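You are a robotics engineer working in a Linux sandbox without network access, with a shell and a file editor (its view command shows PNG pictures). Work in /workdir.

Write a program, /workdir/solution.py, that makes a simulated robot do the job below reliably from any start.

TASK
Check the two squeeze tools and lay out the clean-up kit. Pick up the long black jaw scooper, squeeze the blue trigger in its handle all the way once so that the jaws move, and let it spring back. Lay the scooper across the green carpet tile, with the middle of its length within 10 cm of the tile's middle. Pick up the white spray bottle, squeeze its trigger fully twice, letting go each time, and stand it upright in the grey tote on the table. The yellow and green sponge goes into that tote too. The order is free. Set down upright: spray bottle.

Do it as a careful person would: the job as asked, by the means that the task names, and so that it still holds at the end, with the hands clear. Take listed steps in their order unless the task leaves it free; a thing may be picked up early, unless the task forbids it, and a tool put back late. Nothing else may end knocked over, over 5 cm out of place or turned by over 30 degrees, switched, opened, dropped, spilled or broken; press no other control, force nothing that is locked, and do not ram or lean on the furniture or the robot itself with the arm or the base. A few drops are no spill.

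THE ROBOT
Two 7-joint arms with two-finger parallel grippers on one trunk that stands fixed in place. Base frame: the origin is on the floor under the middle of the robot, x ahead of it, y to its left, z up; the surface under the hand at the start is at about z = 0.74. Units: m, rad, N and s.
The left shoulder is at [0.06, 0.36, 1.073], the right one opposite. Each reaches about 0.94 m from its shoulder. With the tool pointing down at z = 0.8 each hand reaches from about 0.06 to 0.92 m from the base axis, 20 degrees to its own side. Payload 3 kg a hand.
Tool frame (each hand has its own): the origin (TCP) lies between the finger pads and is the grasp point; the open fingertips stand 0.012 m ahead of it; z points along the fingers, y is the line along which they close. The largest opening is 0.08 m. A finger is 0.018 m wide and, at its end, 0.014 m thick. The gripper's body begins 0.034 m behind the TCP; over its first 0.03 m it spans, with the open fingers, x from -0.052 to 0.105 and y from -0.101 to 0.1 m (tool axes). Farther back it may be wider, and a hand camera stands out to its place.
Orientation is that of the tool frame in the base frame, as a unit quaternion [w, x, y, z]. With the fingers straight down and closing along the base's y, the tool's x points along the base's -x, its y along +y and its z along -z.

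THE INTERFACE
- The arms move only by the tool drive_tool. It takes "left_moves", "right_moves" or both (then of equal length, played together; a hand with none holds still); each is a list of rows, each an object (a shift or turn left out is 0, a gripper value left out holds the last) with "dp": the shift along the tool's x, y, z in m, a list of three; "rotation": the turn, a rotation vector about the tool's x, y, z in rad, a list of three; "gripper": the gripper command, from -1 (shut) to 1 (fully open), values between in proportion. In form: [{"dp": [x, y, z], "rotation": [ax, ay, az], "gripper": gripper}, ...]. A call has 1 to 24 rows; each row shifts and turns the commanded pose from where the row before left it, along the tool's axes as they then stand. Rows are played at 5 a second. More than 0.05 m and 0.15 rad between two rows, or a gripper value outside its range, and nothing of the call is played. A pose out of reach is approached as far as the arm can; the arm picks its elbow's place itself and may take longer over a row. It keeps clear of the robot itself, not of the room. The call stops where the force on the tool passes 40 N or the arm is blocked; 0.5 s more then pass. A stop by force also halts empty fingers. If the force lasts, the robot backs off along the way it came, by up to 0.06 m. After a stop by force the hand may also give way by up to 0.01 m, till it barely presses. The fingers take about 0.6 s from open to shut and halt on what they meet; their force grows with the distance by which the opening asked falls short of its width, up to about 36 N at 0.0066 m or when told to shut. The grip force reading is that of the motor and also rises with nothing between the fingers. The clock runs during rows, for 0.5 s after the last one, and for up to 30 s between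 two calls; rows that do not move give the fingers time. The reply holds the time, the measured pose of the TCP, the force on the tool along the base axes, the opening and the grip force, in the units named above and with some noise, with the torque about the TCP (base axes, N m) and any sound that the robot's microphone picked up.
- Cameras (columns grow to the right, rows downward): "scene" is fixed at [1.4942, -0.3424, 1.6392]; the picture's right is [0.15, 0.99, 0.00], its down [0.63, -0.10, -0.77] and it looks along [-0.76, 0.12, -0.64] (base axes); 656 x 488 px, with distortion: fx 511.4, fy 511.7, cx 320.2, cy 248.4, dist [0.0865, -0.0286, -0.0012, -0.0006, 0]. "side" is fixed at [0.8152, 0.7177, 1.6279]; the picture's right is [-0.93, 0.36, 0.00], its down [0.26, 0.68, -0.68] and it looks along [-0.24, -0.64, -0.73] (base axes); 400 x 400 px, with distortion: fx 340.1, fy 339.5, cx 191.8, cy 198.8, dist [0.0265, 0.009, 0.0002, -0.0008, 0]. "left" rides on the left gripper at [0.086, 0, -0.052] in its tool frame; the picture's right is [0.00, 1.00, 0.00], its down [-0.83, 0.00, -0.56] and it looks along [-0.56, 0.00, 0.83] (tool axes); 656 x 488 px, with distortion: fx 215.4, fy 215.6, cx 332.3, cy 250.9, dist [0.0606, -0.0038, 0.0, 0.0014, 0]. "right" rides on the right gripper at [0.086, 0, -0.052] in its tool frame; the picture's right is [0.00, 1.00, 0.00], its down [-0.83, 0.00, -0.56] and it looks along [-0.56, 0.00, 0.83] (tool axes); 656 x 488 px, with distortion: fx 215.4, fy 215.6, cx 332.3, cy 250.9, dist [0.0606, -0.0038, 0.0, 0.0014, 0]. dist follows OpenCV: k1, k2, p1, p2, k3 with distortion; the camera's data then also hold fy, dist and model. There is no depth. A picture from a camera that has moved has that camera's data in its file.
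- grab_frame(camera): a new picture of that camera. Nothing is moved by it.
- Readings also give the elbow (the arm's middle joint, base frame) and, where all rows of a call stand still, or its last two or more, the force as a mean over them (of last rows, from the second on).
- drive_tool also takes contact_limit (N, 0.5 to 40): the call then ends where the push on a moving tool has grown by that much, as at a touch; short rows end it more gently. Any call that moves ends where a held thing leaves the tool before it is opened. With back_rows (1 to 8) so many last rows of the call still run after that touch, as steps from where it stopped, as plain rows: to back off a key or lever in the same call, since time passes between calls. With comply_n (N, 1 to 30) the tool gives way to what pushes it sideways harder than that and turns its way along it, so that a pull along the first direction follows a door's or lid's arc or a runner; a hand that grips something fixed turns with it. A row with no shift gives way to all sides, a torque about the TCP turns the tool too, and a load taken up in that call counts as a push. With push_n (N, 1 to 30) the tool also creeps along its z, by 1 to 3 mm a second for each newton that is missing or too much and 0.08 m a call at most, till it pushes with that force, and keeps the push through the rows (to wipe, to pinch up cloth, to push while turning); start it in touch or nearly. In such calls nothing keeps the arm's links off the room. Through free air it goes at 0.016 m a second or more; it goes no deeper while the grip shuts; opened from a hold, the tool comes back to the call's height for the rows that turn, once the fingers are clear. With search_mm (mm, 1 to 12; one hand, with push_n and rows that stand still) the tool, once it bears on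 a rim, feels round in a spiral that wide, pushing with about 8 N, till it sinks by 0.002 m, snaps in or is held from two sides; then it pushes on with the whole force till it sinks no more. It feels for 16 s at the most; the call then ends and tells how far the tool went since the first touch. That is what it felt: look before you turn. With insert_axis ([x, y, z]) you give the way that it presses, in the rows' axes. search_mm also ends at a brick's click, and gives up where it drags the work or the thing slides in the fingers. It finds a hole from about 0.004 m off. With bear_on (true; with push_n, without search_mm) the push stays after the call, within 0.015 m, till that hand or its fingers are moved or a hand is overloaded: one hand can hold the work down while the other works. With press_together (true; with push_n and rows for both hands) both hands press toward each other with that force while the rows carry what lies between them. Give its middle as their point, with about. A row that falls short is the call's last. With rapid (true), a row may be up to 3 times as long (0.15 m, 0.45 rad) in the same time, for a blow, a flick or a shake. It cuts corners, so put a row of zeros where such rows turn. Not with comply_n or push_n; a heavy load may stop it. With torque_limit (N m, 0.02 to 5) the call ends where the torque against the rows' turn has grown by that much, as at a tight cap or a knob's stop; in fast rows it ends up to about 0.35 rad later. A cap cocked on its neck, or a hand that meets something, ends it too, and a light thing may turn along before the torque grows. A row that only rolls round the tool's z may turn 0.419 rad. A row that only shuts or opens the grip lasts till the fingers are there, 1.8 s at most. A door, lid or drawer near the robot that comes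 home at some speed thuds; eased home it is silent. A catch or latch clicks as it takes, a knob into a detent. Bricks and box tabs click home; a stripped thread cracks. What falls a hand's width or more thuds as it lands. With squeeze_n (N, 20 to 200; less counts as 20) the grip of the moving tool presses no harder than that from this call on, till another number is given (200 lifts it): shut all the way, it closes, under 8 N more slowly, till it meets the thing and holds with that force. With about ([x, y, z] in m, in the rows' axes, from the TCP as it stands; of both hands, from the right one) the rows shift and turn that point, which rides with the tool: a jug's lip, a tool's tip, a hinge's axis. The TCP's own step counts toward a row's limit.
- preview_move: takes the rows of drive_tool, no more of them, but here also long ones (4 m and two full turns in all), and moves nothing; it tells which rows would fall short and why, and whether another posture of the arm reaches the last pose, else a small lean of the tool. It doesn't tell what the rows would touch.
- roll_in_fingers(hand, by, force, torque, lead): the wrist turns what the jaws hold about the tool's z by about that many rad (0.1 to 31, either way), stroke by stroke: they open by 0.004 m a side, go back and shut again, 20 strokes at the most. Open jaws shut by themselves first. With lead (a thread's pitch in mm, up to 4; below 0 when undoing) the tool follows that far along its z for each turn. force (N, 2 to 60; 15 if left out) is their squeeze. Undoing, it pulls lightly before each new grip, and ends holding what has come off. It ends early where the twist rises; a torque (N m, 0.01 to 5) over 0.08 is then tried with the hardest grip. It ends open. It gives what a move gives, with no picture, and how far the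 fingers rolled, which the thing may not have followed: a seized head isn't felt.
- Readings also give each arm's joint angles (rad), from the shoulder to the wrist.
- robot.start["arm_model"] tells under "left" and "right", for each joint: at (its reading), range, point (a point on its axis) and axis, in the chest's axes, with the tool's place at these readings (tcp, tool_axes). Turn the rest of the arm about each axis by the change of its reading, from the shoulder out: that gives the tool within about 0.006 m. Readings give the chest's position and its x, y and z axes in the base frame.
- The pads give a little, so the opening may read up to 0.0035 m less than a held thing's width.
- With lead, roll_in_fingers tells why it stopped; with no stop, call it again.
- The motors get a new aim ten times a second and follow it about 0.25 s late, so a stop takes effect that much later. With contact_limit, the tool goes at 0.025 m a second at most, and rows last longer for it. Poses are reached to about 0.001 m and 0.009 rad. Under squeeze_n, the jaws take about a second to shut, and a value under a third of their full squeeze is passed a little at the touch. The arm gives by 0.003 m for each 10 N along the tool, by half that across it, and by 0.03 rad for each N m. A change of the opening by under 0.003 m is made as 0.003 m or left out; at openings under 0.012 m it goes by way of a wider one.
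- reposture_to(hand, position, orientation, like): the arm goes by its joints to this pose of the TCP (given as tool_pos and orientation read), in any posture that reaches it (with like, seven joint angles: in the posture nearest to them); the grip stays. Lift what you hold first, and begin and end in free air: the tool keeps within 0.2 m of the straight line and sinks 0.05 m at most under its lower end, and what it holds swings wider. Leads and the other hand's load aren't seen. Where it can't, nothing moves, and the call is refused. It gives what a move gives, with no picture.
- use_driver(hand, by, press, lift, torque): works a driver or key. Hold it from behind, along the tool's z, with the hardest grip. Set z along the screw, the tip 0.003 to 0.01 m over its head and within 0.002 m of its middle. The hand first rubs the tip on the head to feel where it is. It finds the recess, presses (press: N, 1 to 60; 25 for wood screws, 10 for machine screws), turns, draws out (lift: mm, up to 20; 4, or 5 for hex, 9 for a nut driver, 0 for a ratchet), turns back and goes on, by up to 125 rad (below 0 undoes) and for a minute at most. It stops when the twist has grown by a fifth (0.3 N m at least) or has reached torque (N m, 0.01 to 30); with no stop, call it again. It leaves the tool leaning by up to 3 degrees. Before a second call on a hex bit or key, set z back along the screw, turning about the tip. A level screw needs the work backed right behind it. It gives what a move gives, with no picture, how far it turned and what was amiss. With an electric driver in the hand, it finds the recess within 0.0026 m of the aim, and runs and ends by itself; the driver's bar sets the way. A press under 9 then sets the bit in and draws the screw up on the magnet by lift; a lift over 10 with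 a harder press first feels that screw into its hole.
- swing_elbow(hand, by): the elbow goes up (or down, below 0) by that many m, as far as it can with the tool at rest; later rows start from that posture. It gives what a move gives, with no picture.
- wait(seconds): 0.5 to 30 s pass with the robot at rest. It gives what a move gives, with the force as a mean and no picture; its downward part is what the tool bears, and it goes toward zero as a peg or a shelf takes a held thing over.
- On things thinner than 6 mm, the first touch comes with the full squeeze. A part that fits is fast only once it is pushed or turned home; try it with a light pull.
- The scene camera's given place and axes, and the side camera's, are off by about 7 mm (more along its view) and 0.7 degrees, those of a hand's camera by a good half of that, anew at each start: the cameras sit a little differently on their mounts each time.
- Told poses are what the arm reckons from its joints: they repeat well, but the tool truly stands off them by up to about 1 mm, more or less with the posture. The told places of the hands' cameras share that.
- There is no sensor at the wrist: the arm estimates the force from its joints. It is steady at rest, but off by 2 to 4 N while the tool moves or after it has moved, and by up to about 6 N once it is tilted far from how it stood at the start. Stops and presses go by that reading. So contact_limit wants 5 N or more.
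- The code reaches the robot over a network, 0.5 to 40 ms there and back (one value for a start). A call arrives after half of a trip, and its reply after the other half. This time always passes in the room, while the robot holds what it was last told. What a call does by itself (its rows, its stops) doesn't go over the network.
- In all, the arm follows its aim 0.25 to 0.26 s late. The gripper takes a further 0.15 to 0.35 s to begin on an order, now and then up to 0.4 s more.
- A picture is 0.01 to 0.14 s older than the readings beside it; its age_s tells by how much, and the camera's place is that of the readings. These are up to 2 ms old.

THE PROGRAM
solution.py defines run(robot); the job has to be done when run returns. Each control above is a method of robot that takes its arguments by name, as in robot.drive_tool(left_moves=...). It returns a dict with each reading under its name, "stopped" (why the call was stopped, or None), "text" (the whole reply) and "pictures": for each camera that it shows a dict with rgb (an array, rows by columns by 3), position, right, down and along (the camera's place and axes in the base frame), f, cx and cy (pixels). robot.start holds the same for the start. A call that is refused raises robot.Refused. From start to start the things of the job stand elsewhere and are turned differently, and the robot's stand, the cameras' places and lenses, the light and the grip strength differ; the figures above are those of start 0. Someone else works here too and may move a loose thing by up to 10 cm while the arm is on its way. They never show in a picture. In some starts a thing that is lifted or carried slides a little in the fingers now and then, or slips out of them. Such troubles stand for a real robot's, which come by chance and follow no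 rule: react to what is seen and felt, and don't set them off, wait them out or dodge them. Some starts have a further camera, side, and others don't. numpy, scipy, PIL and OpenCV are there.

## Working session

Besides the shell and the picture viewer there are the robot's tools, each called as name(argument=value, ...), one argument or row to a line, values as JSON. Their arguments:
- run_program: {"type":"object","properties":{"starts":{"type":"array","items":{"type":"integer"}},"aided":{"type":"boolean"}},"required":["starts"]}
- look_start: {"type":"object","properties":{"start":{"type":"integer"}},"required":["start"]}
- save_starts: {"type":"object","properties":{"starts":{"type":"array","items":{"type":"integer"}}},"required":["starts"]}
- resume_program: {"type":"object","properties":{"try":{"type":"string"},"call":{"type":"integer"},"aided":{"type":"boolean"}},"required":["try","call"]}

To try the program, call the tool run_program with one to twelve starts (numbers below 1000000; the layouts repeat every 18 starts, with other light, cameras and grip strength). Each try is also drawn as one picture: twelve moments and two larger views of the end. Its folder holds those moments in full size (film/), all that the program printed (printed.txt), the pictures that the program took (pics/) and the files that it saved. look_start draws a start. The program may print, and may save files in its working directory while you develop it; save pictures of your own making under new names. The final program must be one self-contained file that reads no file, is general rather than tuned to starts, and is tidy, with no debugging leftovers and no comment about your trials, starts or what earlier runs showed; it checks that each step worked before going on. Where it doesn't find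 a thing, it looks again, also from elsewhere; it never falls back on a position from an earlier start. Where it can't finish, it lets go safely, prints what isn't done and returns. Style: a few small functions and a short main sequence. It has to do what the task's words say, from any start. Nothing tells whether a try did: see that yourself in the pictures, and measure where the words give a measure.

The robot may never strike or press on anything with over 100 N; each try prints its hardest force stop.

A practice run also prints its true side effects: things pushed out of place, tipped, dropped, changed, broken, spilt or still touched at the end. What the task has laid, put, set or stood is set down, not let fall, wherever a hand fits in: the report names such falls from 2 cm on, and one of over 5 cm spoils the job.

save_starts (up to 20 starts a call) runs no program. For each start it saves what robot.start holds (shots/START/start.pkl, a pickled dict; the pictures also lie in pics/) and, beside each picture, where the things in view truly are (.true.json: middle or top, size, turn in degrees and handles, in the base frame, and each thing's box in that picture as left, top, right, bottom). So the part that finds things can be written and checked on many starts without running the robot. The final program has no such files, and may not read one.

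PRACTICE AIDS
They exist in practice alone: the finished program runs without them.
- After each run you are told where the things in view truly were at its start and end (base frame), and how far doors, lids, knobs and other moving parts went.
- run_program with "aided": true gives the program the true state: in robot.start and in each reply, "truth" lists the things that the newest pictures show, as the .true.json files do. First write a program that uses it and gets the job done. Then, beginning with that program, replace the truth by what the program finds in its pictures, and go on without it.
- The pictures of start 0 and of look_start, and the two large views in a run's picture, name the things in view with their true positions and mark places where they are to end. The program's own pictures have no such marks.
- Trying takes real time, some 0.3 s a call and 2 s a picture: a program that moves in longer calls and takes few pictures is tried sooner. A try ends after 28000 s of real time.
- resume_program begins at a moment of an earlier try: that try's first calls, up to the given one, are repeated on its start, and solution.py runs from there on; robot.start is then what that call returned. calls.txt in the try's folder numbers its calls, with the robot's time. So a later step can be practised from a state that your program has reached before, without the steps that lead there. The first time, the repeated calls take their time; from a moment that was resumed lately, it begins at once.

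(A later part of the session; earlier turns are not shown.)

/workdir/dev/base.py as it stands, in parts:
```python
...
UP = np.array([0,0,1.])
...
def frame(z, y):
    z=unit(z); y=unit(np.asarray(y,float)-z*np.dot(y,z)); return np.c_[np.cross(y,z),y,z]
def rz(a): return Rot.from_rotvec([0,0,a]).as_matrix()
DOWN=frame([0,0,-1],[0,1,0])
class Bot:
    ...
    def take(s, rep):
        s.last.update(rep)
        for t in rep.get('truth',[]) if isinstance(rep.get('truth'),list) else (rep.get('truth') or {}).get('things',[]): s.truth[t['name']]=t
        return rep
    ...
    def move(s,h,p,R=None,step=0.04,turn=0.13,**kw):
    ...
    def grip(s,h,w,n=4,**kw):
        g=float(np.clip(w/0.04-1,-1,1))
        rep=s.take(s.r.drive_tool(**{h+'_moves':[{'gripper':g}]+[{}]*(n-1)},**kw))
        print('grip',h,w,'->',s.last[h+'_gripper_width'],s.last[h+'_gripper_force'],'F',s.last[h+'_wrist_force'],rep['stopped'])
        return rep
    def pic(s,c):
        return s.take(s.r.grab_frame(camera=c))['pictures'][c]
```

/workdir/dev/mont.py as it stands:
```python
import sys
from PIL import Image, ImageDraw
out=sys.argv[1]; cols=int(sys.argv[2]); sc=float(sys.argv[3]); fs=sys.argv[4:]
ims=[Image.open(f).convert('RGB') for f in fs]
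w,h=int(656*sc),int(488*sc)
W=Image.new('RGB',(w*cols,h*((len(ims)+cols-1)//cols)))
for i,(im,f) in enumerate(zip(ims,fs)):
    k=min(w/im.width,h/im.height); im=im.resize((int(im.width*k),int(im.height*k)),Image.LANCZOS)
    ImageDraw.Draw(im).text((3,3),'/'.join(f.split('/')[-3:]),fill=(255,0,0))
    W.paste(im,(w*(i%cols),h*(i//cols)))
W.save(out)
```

run_program(
  starts=[0],
  aided=true,
)

```text
start 0: the program ran to its end; ended at 50 s after 59 calls; force stops 0; side effects: none; picture: runs/004_start0/film.png
truly, at the start (base frame, m): sponge middle [0.563, 0.385, 0.756]; grey tote middle [0.815, 0.101, 0.83], turned -174.0 degrees; jaw scooper middle [0.685, -0.443, 0.782], turned 2.0 degrees; scooper trigger middle [0.686, -0.464, 0.784], slid to -0.0 (shut 0.0, open 0.034); carpet tile middle [0.457, -0.558, 0.742], turned -94.0 degrees; spray bottle middle [0.493, 0.131, 0.875], turned 14.0 degrees; spray bottle trigger middle [0.457, 0.123, 0.965], turned to -0.0 degrees (shut 0.0, open 20.0); rack box top [0.815, 0.101, 0.744], turned -174.0 degrees
truly, at the end (base frame, m): sponge middle [0.563, 0.385, 0.756]; grey tote middle [0.815, 0.101, 0.83], turned -174.0 degrees; jaw scooper middle [0.456, -0.522, 0.782], turned 2.0 degrees; scooper trigger middle [0.457, -0.542, 0.784], slid to -0.0 (shut 0.0, open 0.034); carpet tile middle [0.457, -0.558, 0.742], turned -94.0 degrees; spray bottle middle [0.493, 0.131, 0.875], turned 14.0 degrees; spray bottle trigger middle [0.457, 0.123, 0.965], turned to -0.0 degrees (shut 0.0, open 20.0); rack box top [0.815, 0.101, 0.744], turned -174.0 degrees; front scooper jaw middle [0.469, -0.869, 0.864], turned to -0.0 degrees (shut 0.0, open 42.0); back scooper jaw middle [0.47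, -0.878, 0.772], turned to -0.0 degrees (shut 0.0, open 42.0)
truly, parts that move: scooper trigger slides from 0 (shut) to 34 (open) mm: -0 at the start, -0 to 34 on the way, -0 at the end; spray bottle trigger turns from 0 (shut) to 20 (open) degrees: -0 at the start, -0 to -0 on the way, -0 at the end; front scooper jaw turns from 0 (shut) to 42 (open) degrees: -0 at the start, -0 to 42 on the way, -0 at the end; back scooper jaw turns from 0 (shut) to 42 (open) degrees: -0 at the start, -0 to 42 on the way, -0 at the end
56, -0.507, 0.89], 'now': 0.0319, 'handles': [[0.449, -0.262, 0.865]]}
0.042 [0.049, 35.1, [1.2, 0.7, 0.7], [0.1, -2.1, -3.8], [-0.04, -0.02, -0.17], 0.0098]
    jaw scooper {'centre': [0.457, -0.519, 0.892], 'yaw': 1.0, 'tilt': 96, 'handles': [[0.45, -0.231, 0.861]]}
    scooper trigger {'centre': [0.457, -0.505, 0.89], 'now': 0.034, 'handles': [[0.45, -0.26, 0.864]]}
0.036 [0.049, 35.3, [3.1, 2.4, 0.6], [0.2, -4.1, -3.4], [-0.05, -0.08, -0.13], 0.0098]
    jaw scooper {'centre': [0.457, -0.519, 0.892], 'yaw': 2.0, 'tilt': 96, 'handles': [[0.449, -0.231, 0.861]]}
    scooper trigger {'centre': [0.457, -0.506, 0.89], 'now': 0.034, 'handles': [[0.45, -0.26, 0.864]]}
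[0.0801, 0.6, [2.4, -2.5, 0.2], [0.2, 1.9, -6.6], [0.14, 0.01, 0.11], 0.0098]
    jaw scooper {'centre': [0.456, -0.518, 0.892], 'yaw': 2.0, 'tilt': 96, 'handles': [[0.448, -0.23, 0.863]]}
    scooper trigger {'centre': [0.457, -0.535, 0.893], 'now': 0.0033, 'handles': [[0.45, -0.29, 0.869]]}
move left [ 0.4486 -0.2559  0.886 ] err [-0.0004 -0.0013  0.0007] 0.0023 F [0.7, -9.1, 0.2] q [0.846, 0.897, 0.286, 1.178, -0.321, 1.26, 1.199]
move left [ 0.4491 -0.2738  0.8876] err [ 0.0024  0.0072 -0.0043] 0.014 F [-0.4, 16.9, -1.5] q [0.867, 0.956, 0.279, 1.079, -0.323, 1.309, 1.185]
    jaw scooper {'centre': [0.457, -0.524, 0.896], 'yaw': 1.0, 'tilt': 94, 'handles': [[0.452, -0.236, 0.874]]}
    scooper trigger {'centre': [0.458, -0.544, 0.898], 'now': 0.0006, 'handles': [[0.453, -0.298, 0.878]]}
move left [ 0.4489 -0.2661  0.9733] err [-0.002  -0.0053  0.0029] 0.0082 F [0.3, -0.4, 0.4] q [0.878, 0.86, 0.29, 1.009, -0.293, 1.449, 1.173]
move right [ 0.4593 -0.6246  0.8131] err [-0.0005  0.0001  0.0009] 0.0047 F [0.6, 0.0, -4.7] q [-0.346, 0.311, -0.218, 2.498, -0.077, 0.283, -0.51]
[0.0798, 0.1, [-0.3, -1.5, 0.2], [0.6, 0.0, -4.7], [0.26, -0.02, 0.01], 0.0098]
move right [ 0.4593 -0.6246  0.7931] err [ 0.0004 -0.0004 -0.0002] 0.0067 F [-0.6, -0.5, -4.4] q [-0.354, 0.375, -0.206, 2.484, -0.073, 0.234, -0.513]
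[0.0798, 0.0, [0.4, -1.3, 0.8], [-0.6, -0.5, -4.4], [0.26, -0.18, 0.11], 0.0098]
grip right 0.04 -> 0.0399 0.1 F [0.1, -0.4, -0.4] None
move right [ 0.4593 -0.6246  0.9431] err [-0.0007 -0.0003 -0.0004] 0.0008 F [0.4, -0.8, 0.0] q [-0.314, -0.03, -0.257, 2.491, -0.159, 0.625, -0.48]
    jaw scooper {'centre': [0.456, -0.522, 0.782], 'yaw': 2.0, 'tilt': 96, 'handles': [[0.445, -0.234, 0.752]]}
    scooper trigger {'centre': [0.457, -0.542, 0.784], 'now': -0.0, 'handles': [[0.448, -0.297, 0.759]]}
```

```bash
cd /workdir/runs/004_start0; cut -c1-170 printed.txt | head -46 | grep -v "jaw scooper.*yaw': 2.0, 'tilt': 96" ; ls pics/*.png | grep -v scene | tr '\n' ' '
```

```text
move right [ 0.6883 -0.5393  0.8926] err [ 0.0007 -0.0001  0.0001] 0.0039 F [0.8, 0.2, -0.3] q [-0.154, 0.524, -0.117, 1.826, -0.052, 0.768, -0.253]
grip right 0.04 -> 0.0399 0.0 F [-0.1, -0.2, -0.1] None
move right [ 0.6887 -0.5498  0.7911] err [-0.      0.0002  0.0001] 0.0049 F [0.1, -1.3, 0.1] q [-0.171, 0.719, -0.115, 1.799, -0.051, 0.593, -0.25]
[0.0801, 0.0, [-0.1, -1.8, 1.2], [0.5, -1.1, -0.2], [0.24, 0.08, 0.07], 0.0399]
grip right 0 -> 0.0098 35.7 F [0.4, 0.4, 1.2] None
[0.0801, 0.1, [0.0, -1.8, 1.3], [0.4, 0.4, 1.2], [0.23, -0.08, -0.11], 0.0098]
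move right [ 0.6887 -0.5496  0.8231] err [-0.     -0.0009 -0.0006] 0.0023 F [-0.6, -0.7, -5.8] q [-0.173, 0.656, -0.115, 1.813, -0.051, 0.644, -0.258]
[0.0801, 0.1, [1.3, -1.0, 0.9], [-0.2, 0.5, -5.9], [0.01, -0.02, 0.03], 0.0098]
move right [ 0.6887 -0.5496  0.9031] err [ 0.0003  0.001  -0.0009] 0.0096 F [0.4, -0.7, -5.4] q [-0.159, 0.513, -0.124, 1.812, -0.065, 0.796, -0.26]
[0.0801, 0.0, [0.5, -1.0, 0.3], [0.3, 0.4, -5.0], [0.08, -0.07, -0.06], 0.0098]
move right [ 0.4593 -0.6246  0.9031] err [-0.0005  0.0005 -0.0004] 0.0063 F [0.1, -0.7, -4.9] q [-0.316, 0.065, -0.257, 2.508, -0.131, 0.518, -0.49]
[0.0801, 0.1, [0.8, -1.0, 0.3], [0.1, -0.7, -5.4], [0.15, -0.19, -0.04], 0.0098]
    jaw scooper {'centre': [0.456, -0.521, 0.894], 'yaw': 2.0, 'tilt': 95, 'handles': [[0.448, -0.233, 0.868]]}
move left [ 0.45 -0.1   1.15] err [-0.0001 -0.0003 -0.0002] 0.004 F [1.3, -1.3, 0.0] q [0.527, 0.141, 0.367, 1.696, -0.054, 1.316, 0.904]
move left [ 0.4489 -0.2661  0.9733] err [ 0.0007 -0.0003  0.0008] 0.0038 F [-1.2, 0.2, 0.2] q [0.853, 0.857, 0.319, 1.028, -0.314, 1.445, 1.176]
move left [ 0.4491 -0.2715  0.9135] err [-0.0003  0.0005 -0.0002] 0.0024 F [0.2, 0.0, 0.4] q [0.859, 0.922, 0.304, 1.068, -0.325, 1.342, 1.194]
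move left [ 0.4491 -0.2738  0.8876] err [-0.0005 -0.0008  0.0004] 0.0024 F [0.9, 2.2, -0.8] q [0.869, 0.965, 0.295, 1.054, -0.33, 1.312, 1.197]
[0.0801, 0.0, [0.9, 2.2, -0.8], [0.0, 0.0, -4.9], [0.18, -0.02, 0.03], 0.0098]
    jaw scooper {'centre': [0.456, -0.521, 0.894], 'yaw': 2.0, 'tilt': 95, 'handles': [[0.448, -0.233, 0.867]]}
    scooper trigger {'centre': [0.457, -0.541, 0.896], 'now': -0.0, 'handles': [[0.45, -0.296, 0.873]]}
move left [ 0.4486 -0.2559  0.886 ] err [-0.0013 -0.0032  0.0015] 0.0047 F [-0.4, -9.9, 0.5] q [0.84, 0.897, 0.298, 1.18, -0.328, 1.253, 1.201]
[0.0801, 0.0, [-0.4, -9.9, 0.5], [0.0, 8.7, -6.2], [0.12, -0.14, 0.03], 0.0098]
    jaw scooper {'centre': [0.456, -0.518, 0.894], 'yaw': 2.0, 'tilt': 95, 'handles': [[0.447, -0.23, 0.869]]}
    scooper trigger {'centre': [0.457, -0.535, 0.895], 'now': 0.0032, 'handles': [[0.449, -0.289, 0.874]]}
move left [ 0.4486 -0.2549  0.87  ] err [ 0.0005 -0.0004  0.0006] 0.0071 F [2.9, -10.0, 1.7] q [0.707, 0.782, 0.361, 1.51, -0.274, 0.822, 1.164]
[0.0801, 0.2, [2.9, -10.0, 1.7], [-0.3, 9.1, -7.2], [-0.18, -0.17, -0.11], 0.0098]
    jaw scooper {'centre': [0.457, -0.518, 0.892], 'yaw': 1.0, 'tilt': 96, 'handles': [[0.449, -0.23, 0.861]]}
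    scooper trigger {'centre': [0.457, -0.533, 0.893], 'now': 0.0052, 'handles': [[0.451, -0.288, 0.867]]}
0.072 [0.0738, 7.2, [-0.8, -9.6, 1.6], [-0.5, 8.2, -6.8], [-0.18, -0.24, -0.1], 0.0098]
    scooper trigger {'centre': [0.457, -0.529, 0.893], 'now': 0.0094, 'handles': [[0.451, -0.284, 0.866]]}
0.066 [0.0686, 13.1, [1.4, -0.5, 0.2], [0.3, 0.4, -5.6], [-0.44, -0.16, 0.02], 0.0098]
    scooper trigger {'centre': [0.457, -0.524, 0.892], 'now': 0.0147, 'handles': [[0.45, -0.279, 0.866]]}
0.06 [0.0623, 14.3, [0.8, -1.4, -0.1], [-0.1, 0.8, -4.7], [-0.16, -0.04, -0.13], 0.0098]
    scooper trigger {'centre': [0.457, -0.518, 0.891], 'now': 0.0209, 'handles': [[0.45, -0.272, 0.865]]}
0.054 [0.057, 16.4, [0.4, -3.9, 0.0], [0.0, 1.6, -4.0], [-0.03, -0.01, -0.19], 0.0098]
    scooper trigger {'centre': [0.457, -0.513, 0.891], 'now': 0.0263, 'handles': [[0.45, -0.267, 0.865]]}
0.048 [0.0514, 19.2, [0.0, -2.3, -1.2], [-0.8, 0.6, -3.9], [0.11, -0.04, -0.04], 0.0098]
    scooper trigger {'centre': [0.456, -0.507, 0.89], 'now': 0.0319, 'handles': [[0.449, -0.262, 0.865]]}
0.042 [0.049, 35.1, [1.2, 0.7, 0.7], [0.1, -2.1, -3.8], [-0.04, -0.02, -0.17], 0.0098]
pics/000_left.png pics/000_right.png pics/000_side.png pics/003_right.png pics/006_right.png pics/009_right.png pics/020_right.png pics/023_left.png pics/026_left.png pics/028_left.png pics/031_left.png pics/034_left.png pics/050_left.png pics/051_side.png 
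```

```bash
cd /workdir/runs/004_start0/pics; python3 /workdir/dev/mont.py /workdir/out/a.png 3 1 003_right.png 020_right.png 023_left.png 028_left.png 050_left.png 049_scene.png
```

```text
(no output)
```

View /workdir/out/a.png

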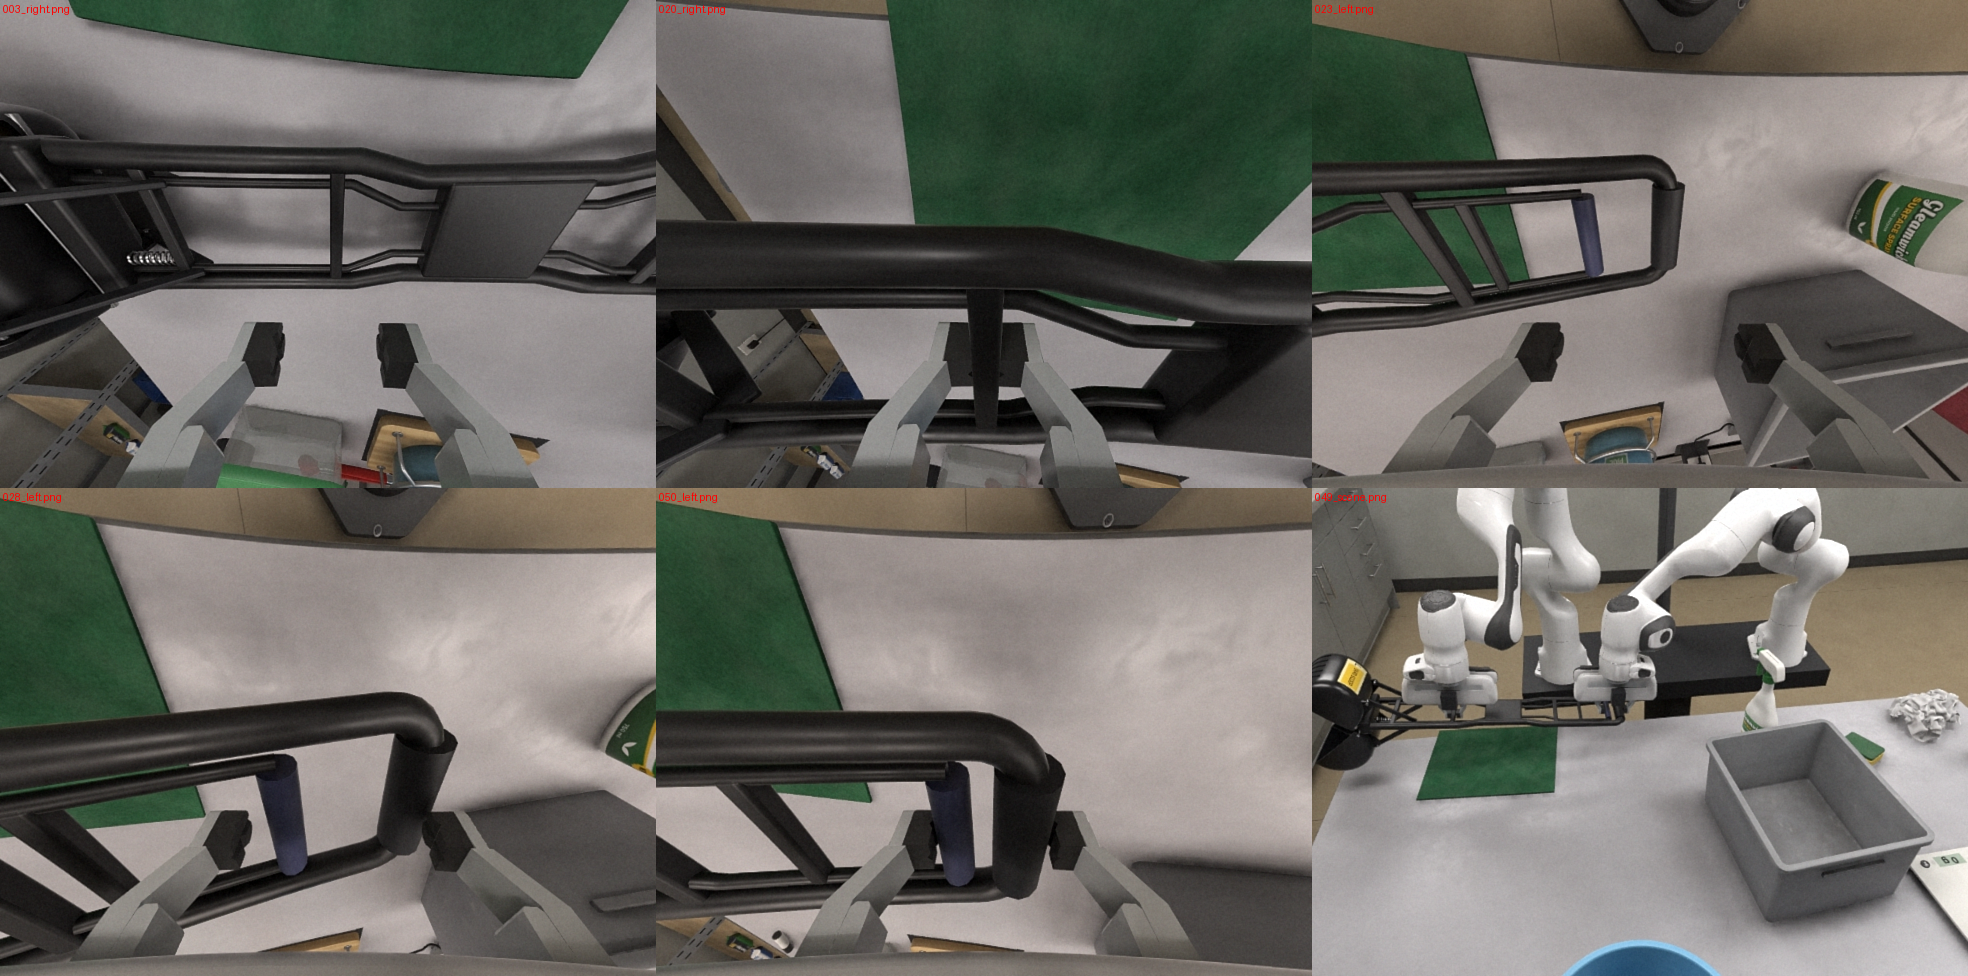

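```bash
cd /workdir
cat > dev/e4.py <<'E'
def show(b,*names):
    b.pic('scene')
    for n in names:
        t=b.truth[n]; print('   ',n,{k:t[k] for k in ('centre','yaw','tilt','now','handles','corners') if k in t})
def run(robot):
    b=Bot(robot); T=b.truth
    tote=np.array(T['grey tote']['centre'])
    c=np.array(T['sponge']['corners']); sp=np.array(T['sponge']['centre'])
    e=[c[1]-c[0],c[2]-c[1]]; e.sort(key=np.linalg.norm); y=e[0]*[1,1,0]; y*=np.sign(y[1])
    R=frame(-UP,y)
    b.move('left',np.r_[sp[:2],1.1],R); b.move('left',np.r_[sp[:2],0.87],R); b.pic('left')
    b.move('left',np.r_[sp[:2],0.762],R,step=0.02); b.pic('left')
    for w in (0.07,0.066,0.062,0.058,0.054,0.05): b.grip('left',w)
    b.pic('left')
    b.move('left',np.r_[sp[:2],0.99],R); b.pic('left')
    Rt=rz(np.radians(6))@DOWN
    b.move('left',[tote[0]+0.0,tote[1],0.99],Rt); b.pic('left')
    b.move('left',[tote[0]+0.0,tote[1],0.80],Rt,step=0.02); b.pic('scene'); b.pic('side')
    b.move('left',[tote[0]+0.0,tote[1],0.768],Rt,step=0.01); b.pic('scene'); b.pic('side')
    b.grip('left',0.08); b.move('left',[tote[0],tote[1],1.0],Rt); b.pic('left')
    s=np.array(T['spray bottle']['centre']); s[2]=0.74; a=np.radians(T['spray bottle']['yaw'])
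    ex=rz(a)[:,0]; ey=rz(a)[:,1]
    R=rz(a)@DOWN
    b.move('left',[0.7,0.13,1.1],R)
    b.move('right',[0.47,-0.42,1.15],DOWN)
    b.move('left',s+ex*0.002+UP*0.34,R)
    b.move('left',s+ex*0.002+UP*0.256,R)
    b.grip('left',0,6)
    b.move('left',s+ex*0.002+UP*0.316,R,step=0.015)
    S=np.array([0.47,-0.15,0.80])
    b.move('left',S+UP*0.256,rz(a-1.5)@DOWN,step=0.03)
    b.move('left',S+UP*0.256,rz(np.pi)@DOWN,step=0.03)
    H=frame([0,1,0],[-1,0,0])
    G=S+[0.0125+0.002,0,0.214]
    b.move('right',G+[0,-0.16,0.05],frame([0,1,-1],[-1,0,0]))
    b.move('right',G+[0,-0.12,0],H)
    b.move('right',G,H,step=0.015)
    for i in range(2):
        rows=[{'gripper':0.064/0.04-1},{},{}]
        for w in (0.06,0.056,0.052): rows+=[{'gripper':w/0.04-1,'dp':[0,0.0017,0]},{}]
        rep=b.take(robot.drive_tool(right_moves=rows+[{'gripper':-1},{},{},{}])); print(rep['text'][-500:])
        show(b,'spray bottle','spray bottle trigger')
        rows=b.rows('right',G,H,n=2); rows[0]['gripper']=1
        rep=b.take(robot.drive_tool(right_moves=rows+[{}]*3))
        show(b,'spray bottle','spray bottle trigger')
    b.move('right',G+[0,-0.12,0],H,step=0.03)
    b.move('right',G+[0,-0.2,0.1],frame([0,1,-1],[-1,0,0]))
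    b.move('left',S+UP*0.40,rz(np.pi)@DOWN,step=0.03)
    Rt=rz(np.radians(6-90))@DOWN
    p=tote+rz(np.radians(6))[:,0]*-0.11
    b.move('left',[p[0],p[1],1.20],Rt,step=0.03)
    b.move('left',[p[0],p[1],1.02],Rt,step=0.02)
    b.move('left',[p[0],p[1],0.995],Rt,step=0.005,contact_limit=6)
    b.grip('left',0.08)
    b.move('left',[p[0],p[1],1.15],Rt); b.pic('left')
    show(b,'spray bottle','spray bottle trigger','sponge')
E
cat dev/base.py dev/e4.py > solution.py
```

```text
(no output)
```

run_program(
  starts=[0],
  aided=true,
)

```text
start 0: the program ran to its end; ended at 75 s after 54 calls; force stops 0; side effects: none; picture: runs/005_start0/film.png
truly, at the start (base frame, m): sponge middle [0.563, 0.385, 0.756]; grey tote middle [0.815, 0.101, 0.83], turned -174.0 degrees; jaw scooper middle [0.685, -0.443, 0.782], turned 2.0 degrees; scooper trigger middle [0.686, -0.464, 0.784], slid to -0.0 (shut 0.0, open 0.034); carpet tile middle [0.457, -0.558, 0.742], turned -94.0 degrees; spray bottle middle [0.493, 0.131, 0.875], turned 14.0 degrees; spray bottle trigger middle [0.457, 0.123, 0.965], turned to -0.0 degrees (shut 0.0, open 20.0); rack box top [0.815, 0.101, 0.744], turned -174.0 degrees
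truly, at the end (base frame, m): sponge middle [0.816, 0.103, 0.76]; grey tote middle [0.815, 0.101, 0.83], turned -174.0 degrees; jaw scooper middle [0.685, -0.443, 0.782], turned 2.0 degrees; scooper trigger middle [0.686, -0.464, 0.784], slid to -0.0 (shut 0.0, open 0.034); carpet tile middle [0.457, -0.558, 0.742], turned -94.0 degrees; spray bottle middle [0.705, 0.092, 0.879], turned -84.0 degrees; spray bottle trigger middle [0.701, 0.128, 0.969], turned to -0.0 degrees (shut 0.0, open 20.0); rack box top [0.815, 0.101, 0.744], turned -174.0 degrees
truly, parts that move: scooper trigger slides from 0 (shut) to 34 (open) mm: -0 at the start, -0 to -0 on the way, -0 at the end; spray bottle trigger turns from 0 (shut) to 20 (open) degrees: -0 at the start, -0 to 20 on the way, -0 at the end; kitchen scale tare button slides from 0 (shut) to 2 (open) mm: -0 at the start, -0 to -0 on the way, -0 at the end
e': [0.509, -0.15, 1.025], 'now': -0.0, 'handles': [[0.516, -0.15, 1.02]]}
ght_orientation: [0.5, -0.5, 0.5, 0.5]
right_wrist_force: [6.5, -2.3, 1.3]
right_mean force: [6.2, -2.46, 1.26]
right_wrist_torque: [-0.38, -0.04, 0.52]
right_gripper_width: 0.0532
right_gripper_force: 35.4
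right_joint angles: [0.976, 0.162, -0.977, 2.525, 1.644, 1.688, -2.613]
right_elbow: [0.1711, -0.319, 1.377]
right joints allow a turn about the tool's z of: [4.538, -1.047]
chest position: [0.0, -0.0, 1.0731]
chest axes: [[1.0, 0.0, -0.0001], [0.0, 1.0, 0.0], [0.0001, 0.0, 1.0]]
heard: click
    spray bottle {'centre': [0.472, -0.151, 0.935], 'yaw': 180.0, 'tilt': 0}
    spray bottle trigger {'centre': [0.5, -0.151, 1.025], 'now': 20.0, 'handles': [[0.505, -0.151, 1.018]]}
    spray bottle {'centre': [0.472, -0.15, 0.935], 'yaw': 180.0, 'tilt': 0}
    spray bottle trigger {'centre': [0.509, -0.15, 1.025], 'now': -0.0, 'handles': [[0.516, -0.15, 1.02]]}
move right [ 0.4845 -0.27    1.014 ] err [ 0.     -0.0001 -0.0002] 0.004 F [1.1, -1.8, 1.7] q [0.773, 0.312, -1.103, 2.436, 1.438, 1.967, -2.653]
move right [ 0.4845 -0.35    1.114 ] err [ 0.0013 -0.0007 -0.0002] 0.0055 F [1.7, -1.3, 0.6] q [0.607, -0.454, -0.799, 2.389, 0.492, 1.227, -1.895]
move left [ 0.47 -0.15  1.2 ] err [-0.0015 -0.0002 -0.0006] 0.0035 F [-0.5, -2.0, -8.7] q [0.459, 0.36, 0.562, 1.312, -0.19, 1.518, -2.138]
move left [0.7056 0.0895 1.2   ] err [0.0007 0.0005 0.0012] 0.0057 F [0.3, -0.6, -8.2] q [0.269, 0.55, 0.209, 0.965, -0.112, 1.632, -1.025]
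move left [0.7056 0.0895 1.02  ] err [-0.0007  0.0013 -0.0001] 0.0032 F [0.7, -0.5, -7.2] q [0.23, 0.52, 0.209, 1.478, -0.113, 1.155, -1.009]
STOPPED stopped in row 5 (left hand): the force on the tool changed by as much as was asked; the commanded pose now lies on the row's line, as far along as the tool got
move left [0.7056 0.0895 0.995 ] err [-0.0004 -0.      0.0057] 0.0032 F [-0.2, -0.7, -4.2] q [0.232, 0.539, 0.208, 1.499, -0.117, 1.117, -1.005]
grip left 0.08 -> 0.0801 0.1 F [-0.4, -0.1, 0.6] None
move left [0.7056 0.0895 1.15  ] err [-0.0005 -0.0008  0.    ] 0.0053 F [-0.1, 0.3, 0.0] q [0.246, 0.497, 0.222, 1.18, -0.11, 1.477, -1.018]
    spray bottle {'centre': [0.705, 0.092, 0.879], 'yaw': -84.0, 'tilt': 0}
    spray bottle trigger {'centre': [0.701, 0.128, 0.969], 'now': -0.0, 'handles': [[0.7, 0.135, 0.964]]}
    sponge {'centre': [0.816, 0.103, 0.76], 'corners': [[0.863, 0.077, 0.747], [0.857, 0.137, 0.747], [0.768, 0.128, 0.773], [0.774, 0.069, 0.747]]}
```

```bash
cd /workdir/runs/005_start0; grep -v -E '^(left|right|chest|time)' printed.txt | cut -c1-170 | head -17; grep -n heard printed.txt; ls pics/*.png | tr '\n' ' '; python3 /workdir/dev/mont.py /workdir/out/a.png 3 1 $(ls pics/*.png | grep -v 000_ | sed -n '1p;3p;5p;8p;9p;15p')
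```

```text
move left [0.563 0.385 1.1  ] err [-0.0002  0.0005 -0.0003] 0.001 F [-0.7, 0.1, 0.3] q [0.086, -0.155, -0.129, 2.169, -0.023, 1.124, 0.501]
move left [0.563 0.385 0.87 ] err [ 0.0004 -0.0002  0.0003] 0.001 F [-0.7, 1.4, 1.2] q [0.073, 0.216, -0.119, 2.388, 0.051, 0.539, 0.45]
move left [0.563 0.385 0.762] err [ 0.0001 -0.0003  0.    ] 0.0035 F [0.3, -0.2, 1.4] q [0.038, 0.499, -0.07, 2.344, 0.113, 0.302, 0.401]
grip left 0.07 -> 0.07 0.1 F [-0.9, -1.2, 0.3] None
grip left 0.066 -> 0.0661 0.1 F [-0.9, -1.2, 0.3] None
grip left 0.062 -> 0.0623 0.9 F [-0.9, -1.2, 0.3] None
grip left 0.058 -> 0.057 3.0 F [-0.9, -1.3, 0.5] None
grip left 0.054 -> 0.0536 4.3 F [-0.9, -1.3, 0.6] stopped in row 2 (left hand): the held thing left the tool; the commanded pose is now the measured one
grip left 0.05 -> 0.0497 5.0 F [-0.9, -1.2, 0.5] stopped in row 2 (left hand): the held thing left the tool; the commanded pose is now the measured one
move left [0.563 0.385 0.99 ] err [-0.0011  0.0002 -0.0002] 0.0056 F [1.3, -1.4, -0.4] q [0.086, -0.03, -0.136, 2.33, -0.005, 0.84, 0.497]
move left [0.815 0.101 0.99 ] err [-0.0017 -0.0009 -0.0001] 0.0065 F [0.7, -0.9, 1.2] q [0.319, 1.112, 0.042, 0.525, -0.037, 1.503, 0.438]
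move left [0.815 0.101 0.8  ] err [ 0.0001 -0.0009  0.0012] 0.0071 F [-0.4, -0.1, -0.6] q [0.318, 1.271, 0.033, 0.717, -0.04, 1.155, 0.452]
move left [0.815 0.101 0.768] err [-0.0001  0.0013 -0.0011] 0.0055 F [-0.5, -2.1, 0.1] q [0.314, 1.36, 0.037, 0.641, -0.037, 1.143, 0.436]
grip left 0.08 -> 0.0798 0.0 F [-0.6, -2.2, 0.5] None
move left [0.815 0.101 1.   ] err [-0.0002  0.     -0.0098] 0.0079 F [-0.1, 0.2, 0.1] q [0.319, 1.117, 0.037, 0.513, -0.031, 1.504, 0.445]
move left [0.7  0.13 1.1 ] err [-0.0003  0.0009 -0.0013] 0.0083 F [2.5, -1.3, 1.3] q [0.321, 0.401, 0.028, 1.449, -0.009, 1.292, 0.586]
move right [ 0.47 -0.42  1.15] err [-0.0007  0.0004 -0.0003] 0.0049 F [0.6, -0.5, -1.0] q [-0.023, -0.463, -0.106, 2.334, -0.047, 1.265, -0.105]
38:heard: click
54:heard: click
pics/000_left.png pics/000_right.png pics/000_scene.png pics/000_side.png pics/003_left.png pics/006_left.png pics/014_left.png pics/016_left.png pics/019_left.png pics/021_scene.png pics/022_side.png pics/024_scene.png pics/025_side.png pics/028_left.png pics/046_scene.png pics/048_scene.png pics/050_scene.png pics/052_scene.png pics/063_left.png pics/064_scene.png 
```

View /workdir/out/a.png

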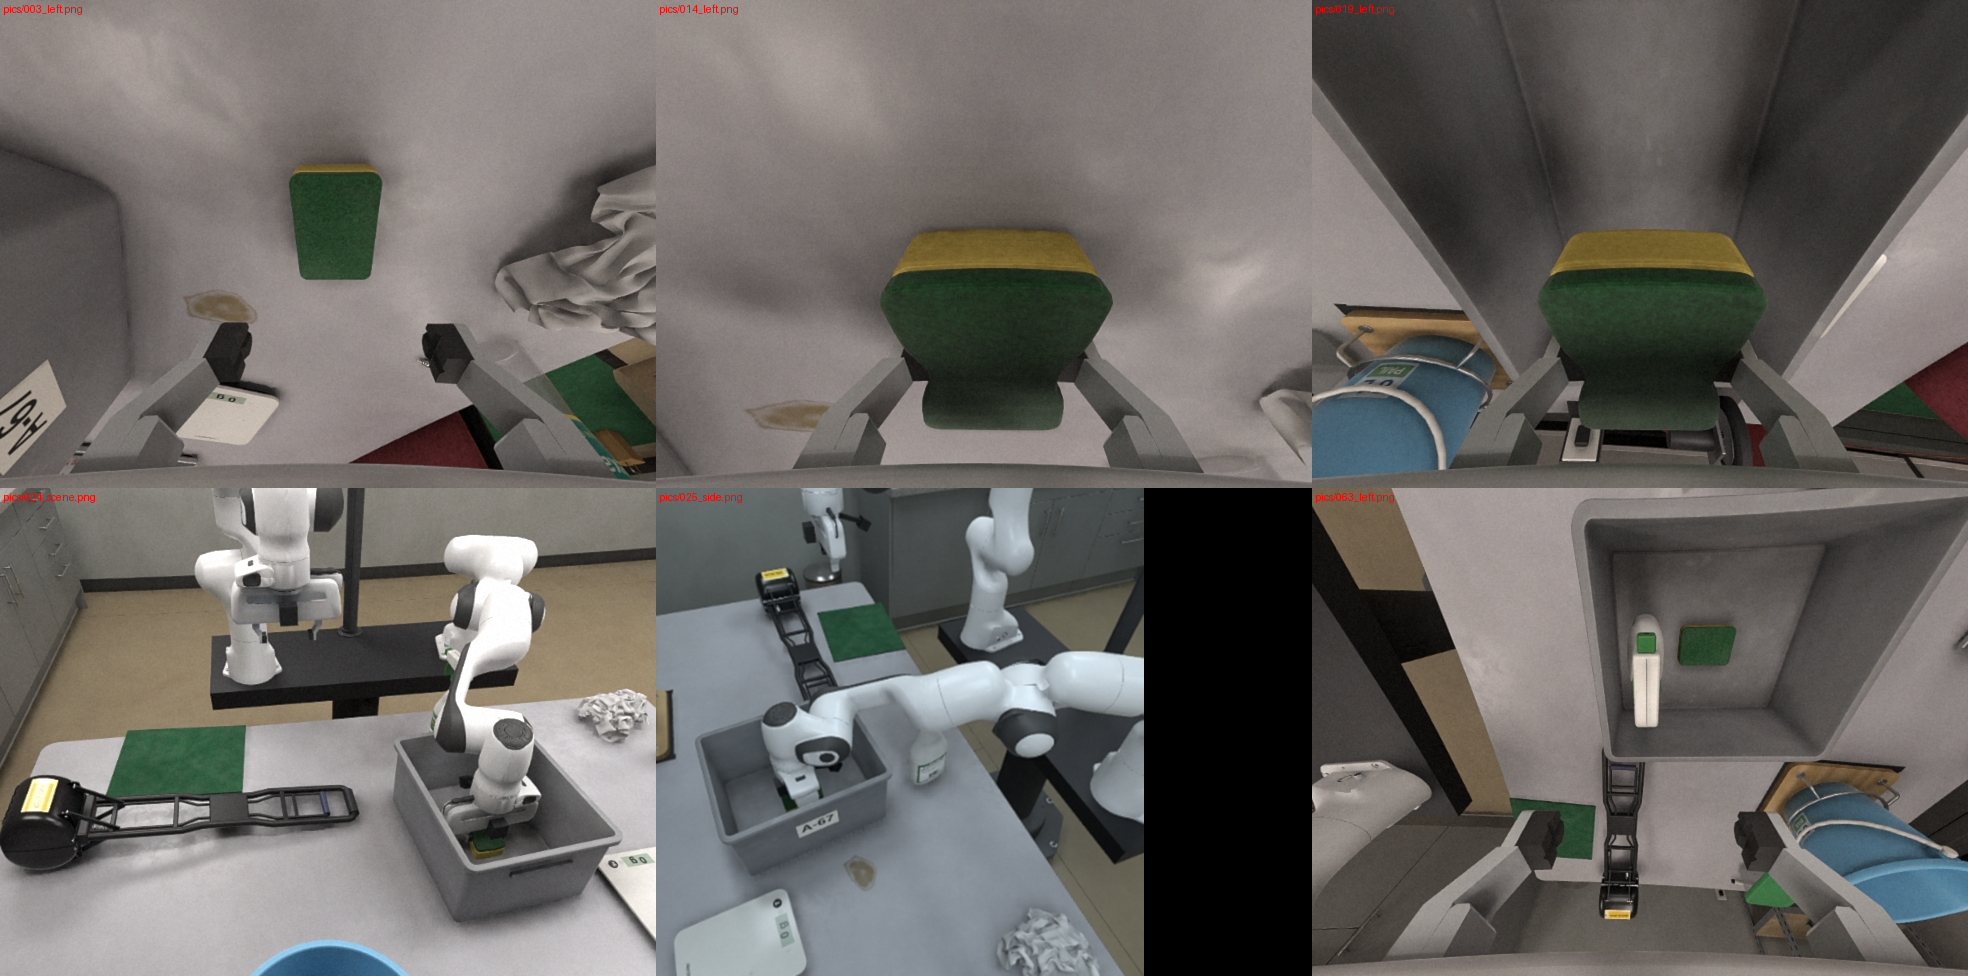

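```bash
cd /workdir
cat > dev/e5.py <<'E'
import numpy as np, cv2, json, pickle
from scipy.spatial.transform import Rotation as Rot
np.set_printoptions(precision=4, suppress=True, linewidth=160)
X,Y,UP=np.eye(3)
def unit(v): v=np.asarray(v,float); return v/np.linalg.norm(v)
def frame(z, y):
    z=unit(z); y=unit(np.asarray(y,float)-z*np.dot(y,z)); return np.c_[np.cross(y,z),y,z]
def rot(v): return Rot.from_rotvec(np.asarray(v,float)).as_matrix()
def wrap(a,c=0.): return (a-c+np.pi)%(2*np.pi)-np.pi+c
DOWN=frame(-UP,Y)
def top(yaw,pitch=0.): return rot(UP*yaw)@rot(Y*pitch)@DOWN
class Lost(Exception): pass
TR={}; LOG=[]
class Hand:
    def __init__(s,robot,name,state):
        s.r,s.name,s.st=robot,name,state; s.side=1 if name=='left' else -1
        s.shoulder=np.array([0.06,0.36*s.side,1.073])
    def take(s,rep):
        s.st.update(rep)
        for t in rep.get('truth',[]): TR[t['name']]=t
        return rep
    def get(s,k): return np.array(s.st[s.name+'_'+k])
    pos=property(lambda s:s.get('tool_pos'))
    R=property(lambda s:Rot.from_quat(np.roll(s.get('orientation'),-1)).as_matrix())
    width=property(lambda s:float(s.get('gripper_width')))
    def drive(s,rows,**kw):
        for i in range(0,len(rows),24):
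            rep=s.take(s.r.drive_tool(**{s.name+'_moves':rows[i:i+24]},**kw))
            if rep['stopped'] or 'heard' in rep: print('  !',rep['time_s'],s.name,rep['stopped'],rep.get('heard'))
            if rep['stopped']:
                if 'left the tool' in rep['stopped']: raise Lost()
                break
        return rep
    def azimuth(s,p): return np.arctan2(p[1]-s.shoulder[1],p[0]-s.shoulder[0])
    def path(s,p,R,step):
        p0,R0=s.pos,s.R; D=R0.T@R
        q=Rot.from_matrix(D).as_quat(); tw=2*np.arctan2(q[2],q[3])
        q7=s.get('joint angles')[6]-s.side*(s.azimuth(p)-s.azimuth(p0))
        tw=-s.side*(wrap(q7-s.side*tw,-0.785)-q7)
        sw=Rot.from_matrix(D@rot(-UP*tw)).as_rotvec()
        n=max(1,int(np.ceil(max(np.linalg.norm(p-p0)/step,(np.linalg.norm(sw)+abs(tw))/0.14))))
        Rs=[R0@rot(sw*i/n)@rot(UP*tw*i/n) for i in range(n+1)]
        return [{'dp':(a.T@(p-p0)/n).tolist(),'rotation':Rot.from_matrix(a.T@b).as_rotvec().tolist()} for a,b in zip(Rs,Rs[1:])]
    def move(s,p,R=None,step=0.04,**kw):
        p=np.asarray(p,float); R=s.R if R is None else R
        rep=s.drive(s.path(p,R,step),**kw)
        e=np.linalg.norm(s.pos-p); a=np.linalg.norm(Rot.from_matrix(s.R.T@R).as_rotvec())
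        print(rep['time_s'],s.name,p,'SHORT %.3f %.3f'%(e,a) if e>0.004 or a>0.03 else '','w',s.width,'F',s.get('wrist_force'),'q',s.get('joint angles').round(1))
    def grip(s,w,n=5):
        try: s.drive([{'gripper':w/0.04-1}]+[{}]*n)
        except Lost: pass
        print('  grip',s.name,w,s.width,s.get('gripper_force'))
    def look(s,tag,cam=None):
        cam=cam or s.name; rep=s.take(s.r.grab_frame(camera=cam))
        LOG.append((tag,cam,rep['pictures'][cam],rep.get('truth'),s.pos,s.R,s.width))
    def reach(s,p,R):
        f=p-0.207*R[:,2]; d=s.shoulder-f; d=unit(d-R[:,2]*(d@R[:,2])); return np.linalg.norm(f+0.088*d-s.shoulder)
    def margin(s,p,yaw): return 2.86-abs(wrap(s.side*(yaw-s.azimuth(p))+0.785))
def say(n): t=TR[n]; print('    ',n,{k:t[k] for k in ('centre','yaw','tilt','now') if k in t})
def bottle():
    t=TR['spray bottle']; return np.r_[t['centre'][:2],0.74],np.radians(t['yaw'])
def pick_bottle(L):
    for k in range(3):
        s,a=bottle(); flip=0 if L.margin(s,a)>0.5 else np.pi
        L.move(np.r_[L.pos[:2],max(L.pos[2],1.08)]); L.move(s+UP*0.37,top(a+flip,0.35)); L.look('bottle'); say('spray bottle')
        if np.linalg.norm(bottle()[0]-s)<0.005: break
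        print('MOVED bottle')
    L.move(s+UP*0.30,top(a+flip)); L.look('bottle2'); say('spray bottle')
    L.move(s+rot(UP*a)@X*0.002+UP*0.256,top(a+flip),0.02); L.look('bottle3'); say('spray bottle')
    L.grip(0); L.look('bottle_held0'); L.move(L.pos+UP*0.06,step=0.015); L.look('bottle_held'); say('spray bottle')
    return flip
def job(robot,L,Rh):
    for h,y in((L,0.15),(Rh,-0.42)): h.move([0.56,y,1.27],top(0,0.42)); h.look('survey')
    for h,y in((L,0.33),(Rh,-0.15)): h.move([0.45,y,1.25],top(0,0.3)); h.look('survey2')
    Rh.move([0.45,-0.45,1.15],DOWN)
    flip=pick_bottle(L); S=np.array([0.42,-0.2,0.745])
    L.move(S+UP*0.311,top(np.pi/2+flip),0.03); say('spray bottle')
    L.move(S+UP*0.265,step=0.015); L.move(S+UP*0.245,step=0.005,contact_limit=6); L.grip(0.08); L.move(S+UP*0.37); L.look('parked'); say('spray bottle')
    for k in range(3):
        c=np.array(TR['sponge']['corners']); sp=np.array(TR['sponge']['centre'])
        e=[c[1]-c[0],c[2]-c[1]]; e.sort(key=np.linalg.norm); a=np.arctan2(e[1][1],e[1][0]); a=wrap(2*a)/2
        L.move(np.r_[sp[:2],1.1],top(a)); L.move(np.r_[sp[:2],0.97],top(a,0.2)); L.look('sponge'); say('sponge')
        if np.linalg.norm(TR['sponge']['centre']-sp)<0.005: break
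        print('MOVED sponge')
    L.move(np.r_[sp[:2],0.84],top(a),0.02); L.look('sponge2'); say('sponge')
    L.move(np.r_[sp[:2],0.762],top(a),0.02); L.grip(0.048); L.look('sponge_held0'); L.move(np.r_[sp[:2],0.98],step=0.03); L.look('sponge_held')
    t=np.array(TR['grey tote']['centre']); ty=wrap(4*np.radians(TR['grey tote']['yaw']))/4
    p=t+rot(UP*ty)@X*(-0.015); R=top(ty,-0.12 if t[0]>0.8 else 0)
    L.move(np.r_[p[:2],0.98],R); L.look('sponge_held2'); L.move(np.r_[p[:2],0.769],R,0.02); L.grip(0.08); L.move(np.r_[p[:2],0.98]); L.look('sponge_in'); say('sponge')
    L.move([0.6,0.12,1.25],top(0,0.2)); L.look('tote')
    flip=pick_bottle(L); S=np.array([0.42,-0.15,0.80])
    L.move(S+UP*0.256,top(np.pi+flip),0.03); L.look('station'); say('spray bottle')
    H=frame(Y,-X); G=S+[0.0145,0,0.214]
    Rh.move(G+[0,-0.2,0.05],frame([0,1,-1],-X)); Rh.move(G+[0,-0.12,0],H); Rh.look('side'); say('spray bottle')
    Rh.move(G,H,0.015)
    for i in range(2):
        rows=[{'gripper':0.064/0.04-1},{},{}]
        for w in (0.06,0.056,0.052): rows+=[{'gripper':w/0.04-1,'dp':[0,0.0017,0]},{}]
        Rh.drive(rows+[{'gripper':-1},{},{},{}]); print('  squeezed',Rh.width,Rh.get('gripper_force'),Rh.get('wrist_force')); Rh.look('squeezed'); say('spray bottle trigger')
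        rows=Rh.path(G,H,0.003); rows[0]['gripper']=1; Rh.drive(rows+[{}]*3)
    Rh.move(G+[0,-0.12,0],H,0.03); Rh.move(G+[0,-0.25,0.1],frame([0,1,-1],-X)); Rh.move([0.45,-0.45,1.15],DOWN)
    L.move(S+UP*0.395,step=0.03); L.look('high'); say('spray bottle')
    along=abs(np.cos(np.radians(TR['grey tote']['yaw'])-ty))>0.5
    p=t+rot(UP*ty)@(np.array([-0.115,0.03,0]) if along else np.array([-0.04,-0.11,0]))
    R=top(ty-np.pi/2 if along else ty)
    L.move(np.r_[p[:2],1.195],R,0.03); L.look('over_tote'); say('spray bottle')
    L.move(np.r_[p[:2],1.02],R,0.02); L.move(np.r_[p[:2],0.99],R,0.005,contact_limit=6); L.grip(0.08); L.move(np.r_[p[:2],1.12]); L.look('bottle_in'); say('spray bottle')
    L.move([0.5,0.1,1.15],DOWN)
    def scf():
        h=np.array(TR['jaw scooper']['handles'][0]); c=np.array(TR['jaw scooper']['centre'])
        u=unit(h-c); v=unit(np.cross(UP,u)); return h,u,v,np.cross(u,v)
    for k in range(3):
        h,u,v,w=scf(); R=frame(-w,u); g=h-0.397*u
        Rh.move(g+UP*0.2,R@rot(Y*0.3)); Rh.look('scooper'); say('jaw scooper')
        if np.linalg.norm(scf()[0]-h)<0.005: break
        print('MOVED scooper')
    Rh.grip(0.04); Rh.move(g+w*0.07,R); Rh.look('scooper2'); say('jaw scooper'); Rh.move(g-w*0.002,R,0.02); Rh.grip(0); Rh.look('scooper_held0')
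    Rh.move(g+UP*0.11,R,0.015); Rh.look('scooper_held'); say('jaw scooper')
    tile=np.array(TR['carpet tile']['centre']); g2=np.r_[(tile-0.067*u)[:2],g[2]]
    Rh.move(g2+UP*0.11,R,0.02); Rh.look('scooper_held2'); say('jaw scooper')
    h,u,v,w=scf()
    def P(a,d,th):
        y=u*np.cos(th)+w*np.sin(th); z=u*np.sin(th)-w*np.cos(th)
        return h+a*u+d*w+0.04*y-0.012*z, frame(z,y)
    th=0.3
    L.move(h+[0.03,-0.04,0.2],top(0,0.3)); L.look('handle0')
    L.move(h+[0.03,-0.05,0.08],top(0,0.2)); L.look('handle'); say('jaw scooper'); h,u,v,w=scf()
    L.move(*P(-0.078,0.03,th)); L.move(*P(-0.078,-0.006,th),0.01); L.move(*P(-0.060,-0.006,th),0.005)
    L.move(*P(-0.061,-0.012,0),0.005)
    rows=[]
    for wd in np.linspace(0.075,0.049,7): rows+=[{'gripper':wd/0.04-1,'dp':[0,0.0015,0]},{}]
    L.drive(rows+[{'gripper':-1},{},{},{}]); print('  squeezed',L.width,L.get('gripper_force'),L.get('wrist_force')); L.look('squeezed2'); say('scooper trigger')
    rows=L.path(*P(-0.061,-0.012,0),0.004); rows[0]['gripper']=1; L.drive(rows+[{}]*3)
    L.move(*P(-0.060,-0.006,th),0.005); L.move(*P(-0.076,-0.002,th),0.005); L.move(*P(-0.078,0.08,th),0.02); L.look('handle2'); say('jaw scooper')
    L.move([0.5,0.1,1.15],DOWN)
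    Rh.move(g2+UP*0.02,R,0.02); Rh.move(g2,R,0.005); Rh.grip(0.04); Rh.move(g2+UP*0.2); Rh.move([0.5,-0.42,1.25],top(0,0.4)); Rh.look('end'); say('jaw scooper')
def run(robot):
    st=dict(robot.start); L=Hand(robot,'left',st); Rh=Hand(robot,'right',st); L.take(robot.start)
    try: job(robot,L,Rh)
    except Lost:
        print('LOST', L.pos,L.width,Rh.pos,Rh.width); robot.wait(seconds=2); L.look('lost'); Rh.look('lost'); L.look('lost','scene')
        for n in('spray bottle','sponge','jaw scooper'): say(n)
    pickle.dump(LOG,open('log.pkl','wb'))
E
cp dev/e5.py solution.py
```

```text
(no output)
```

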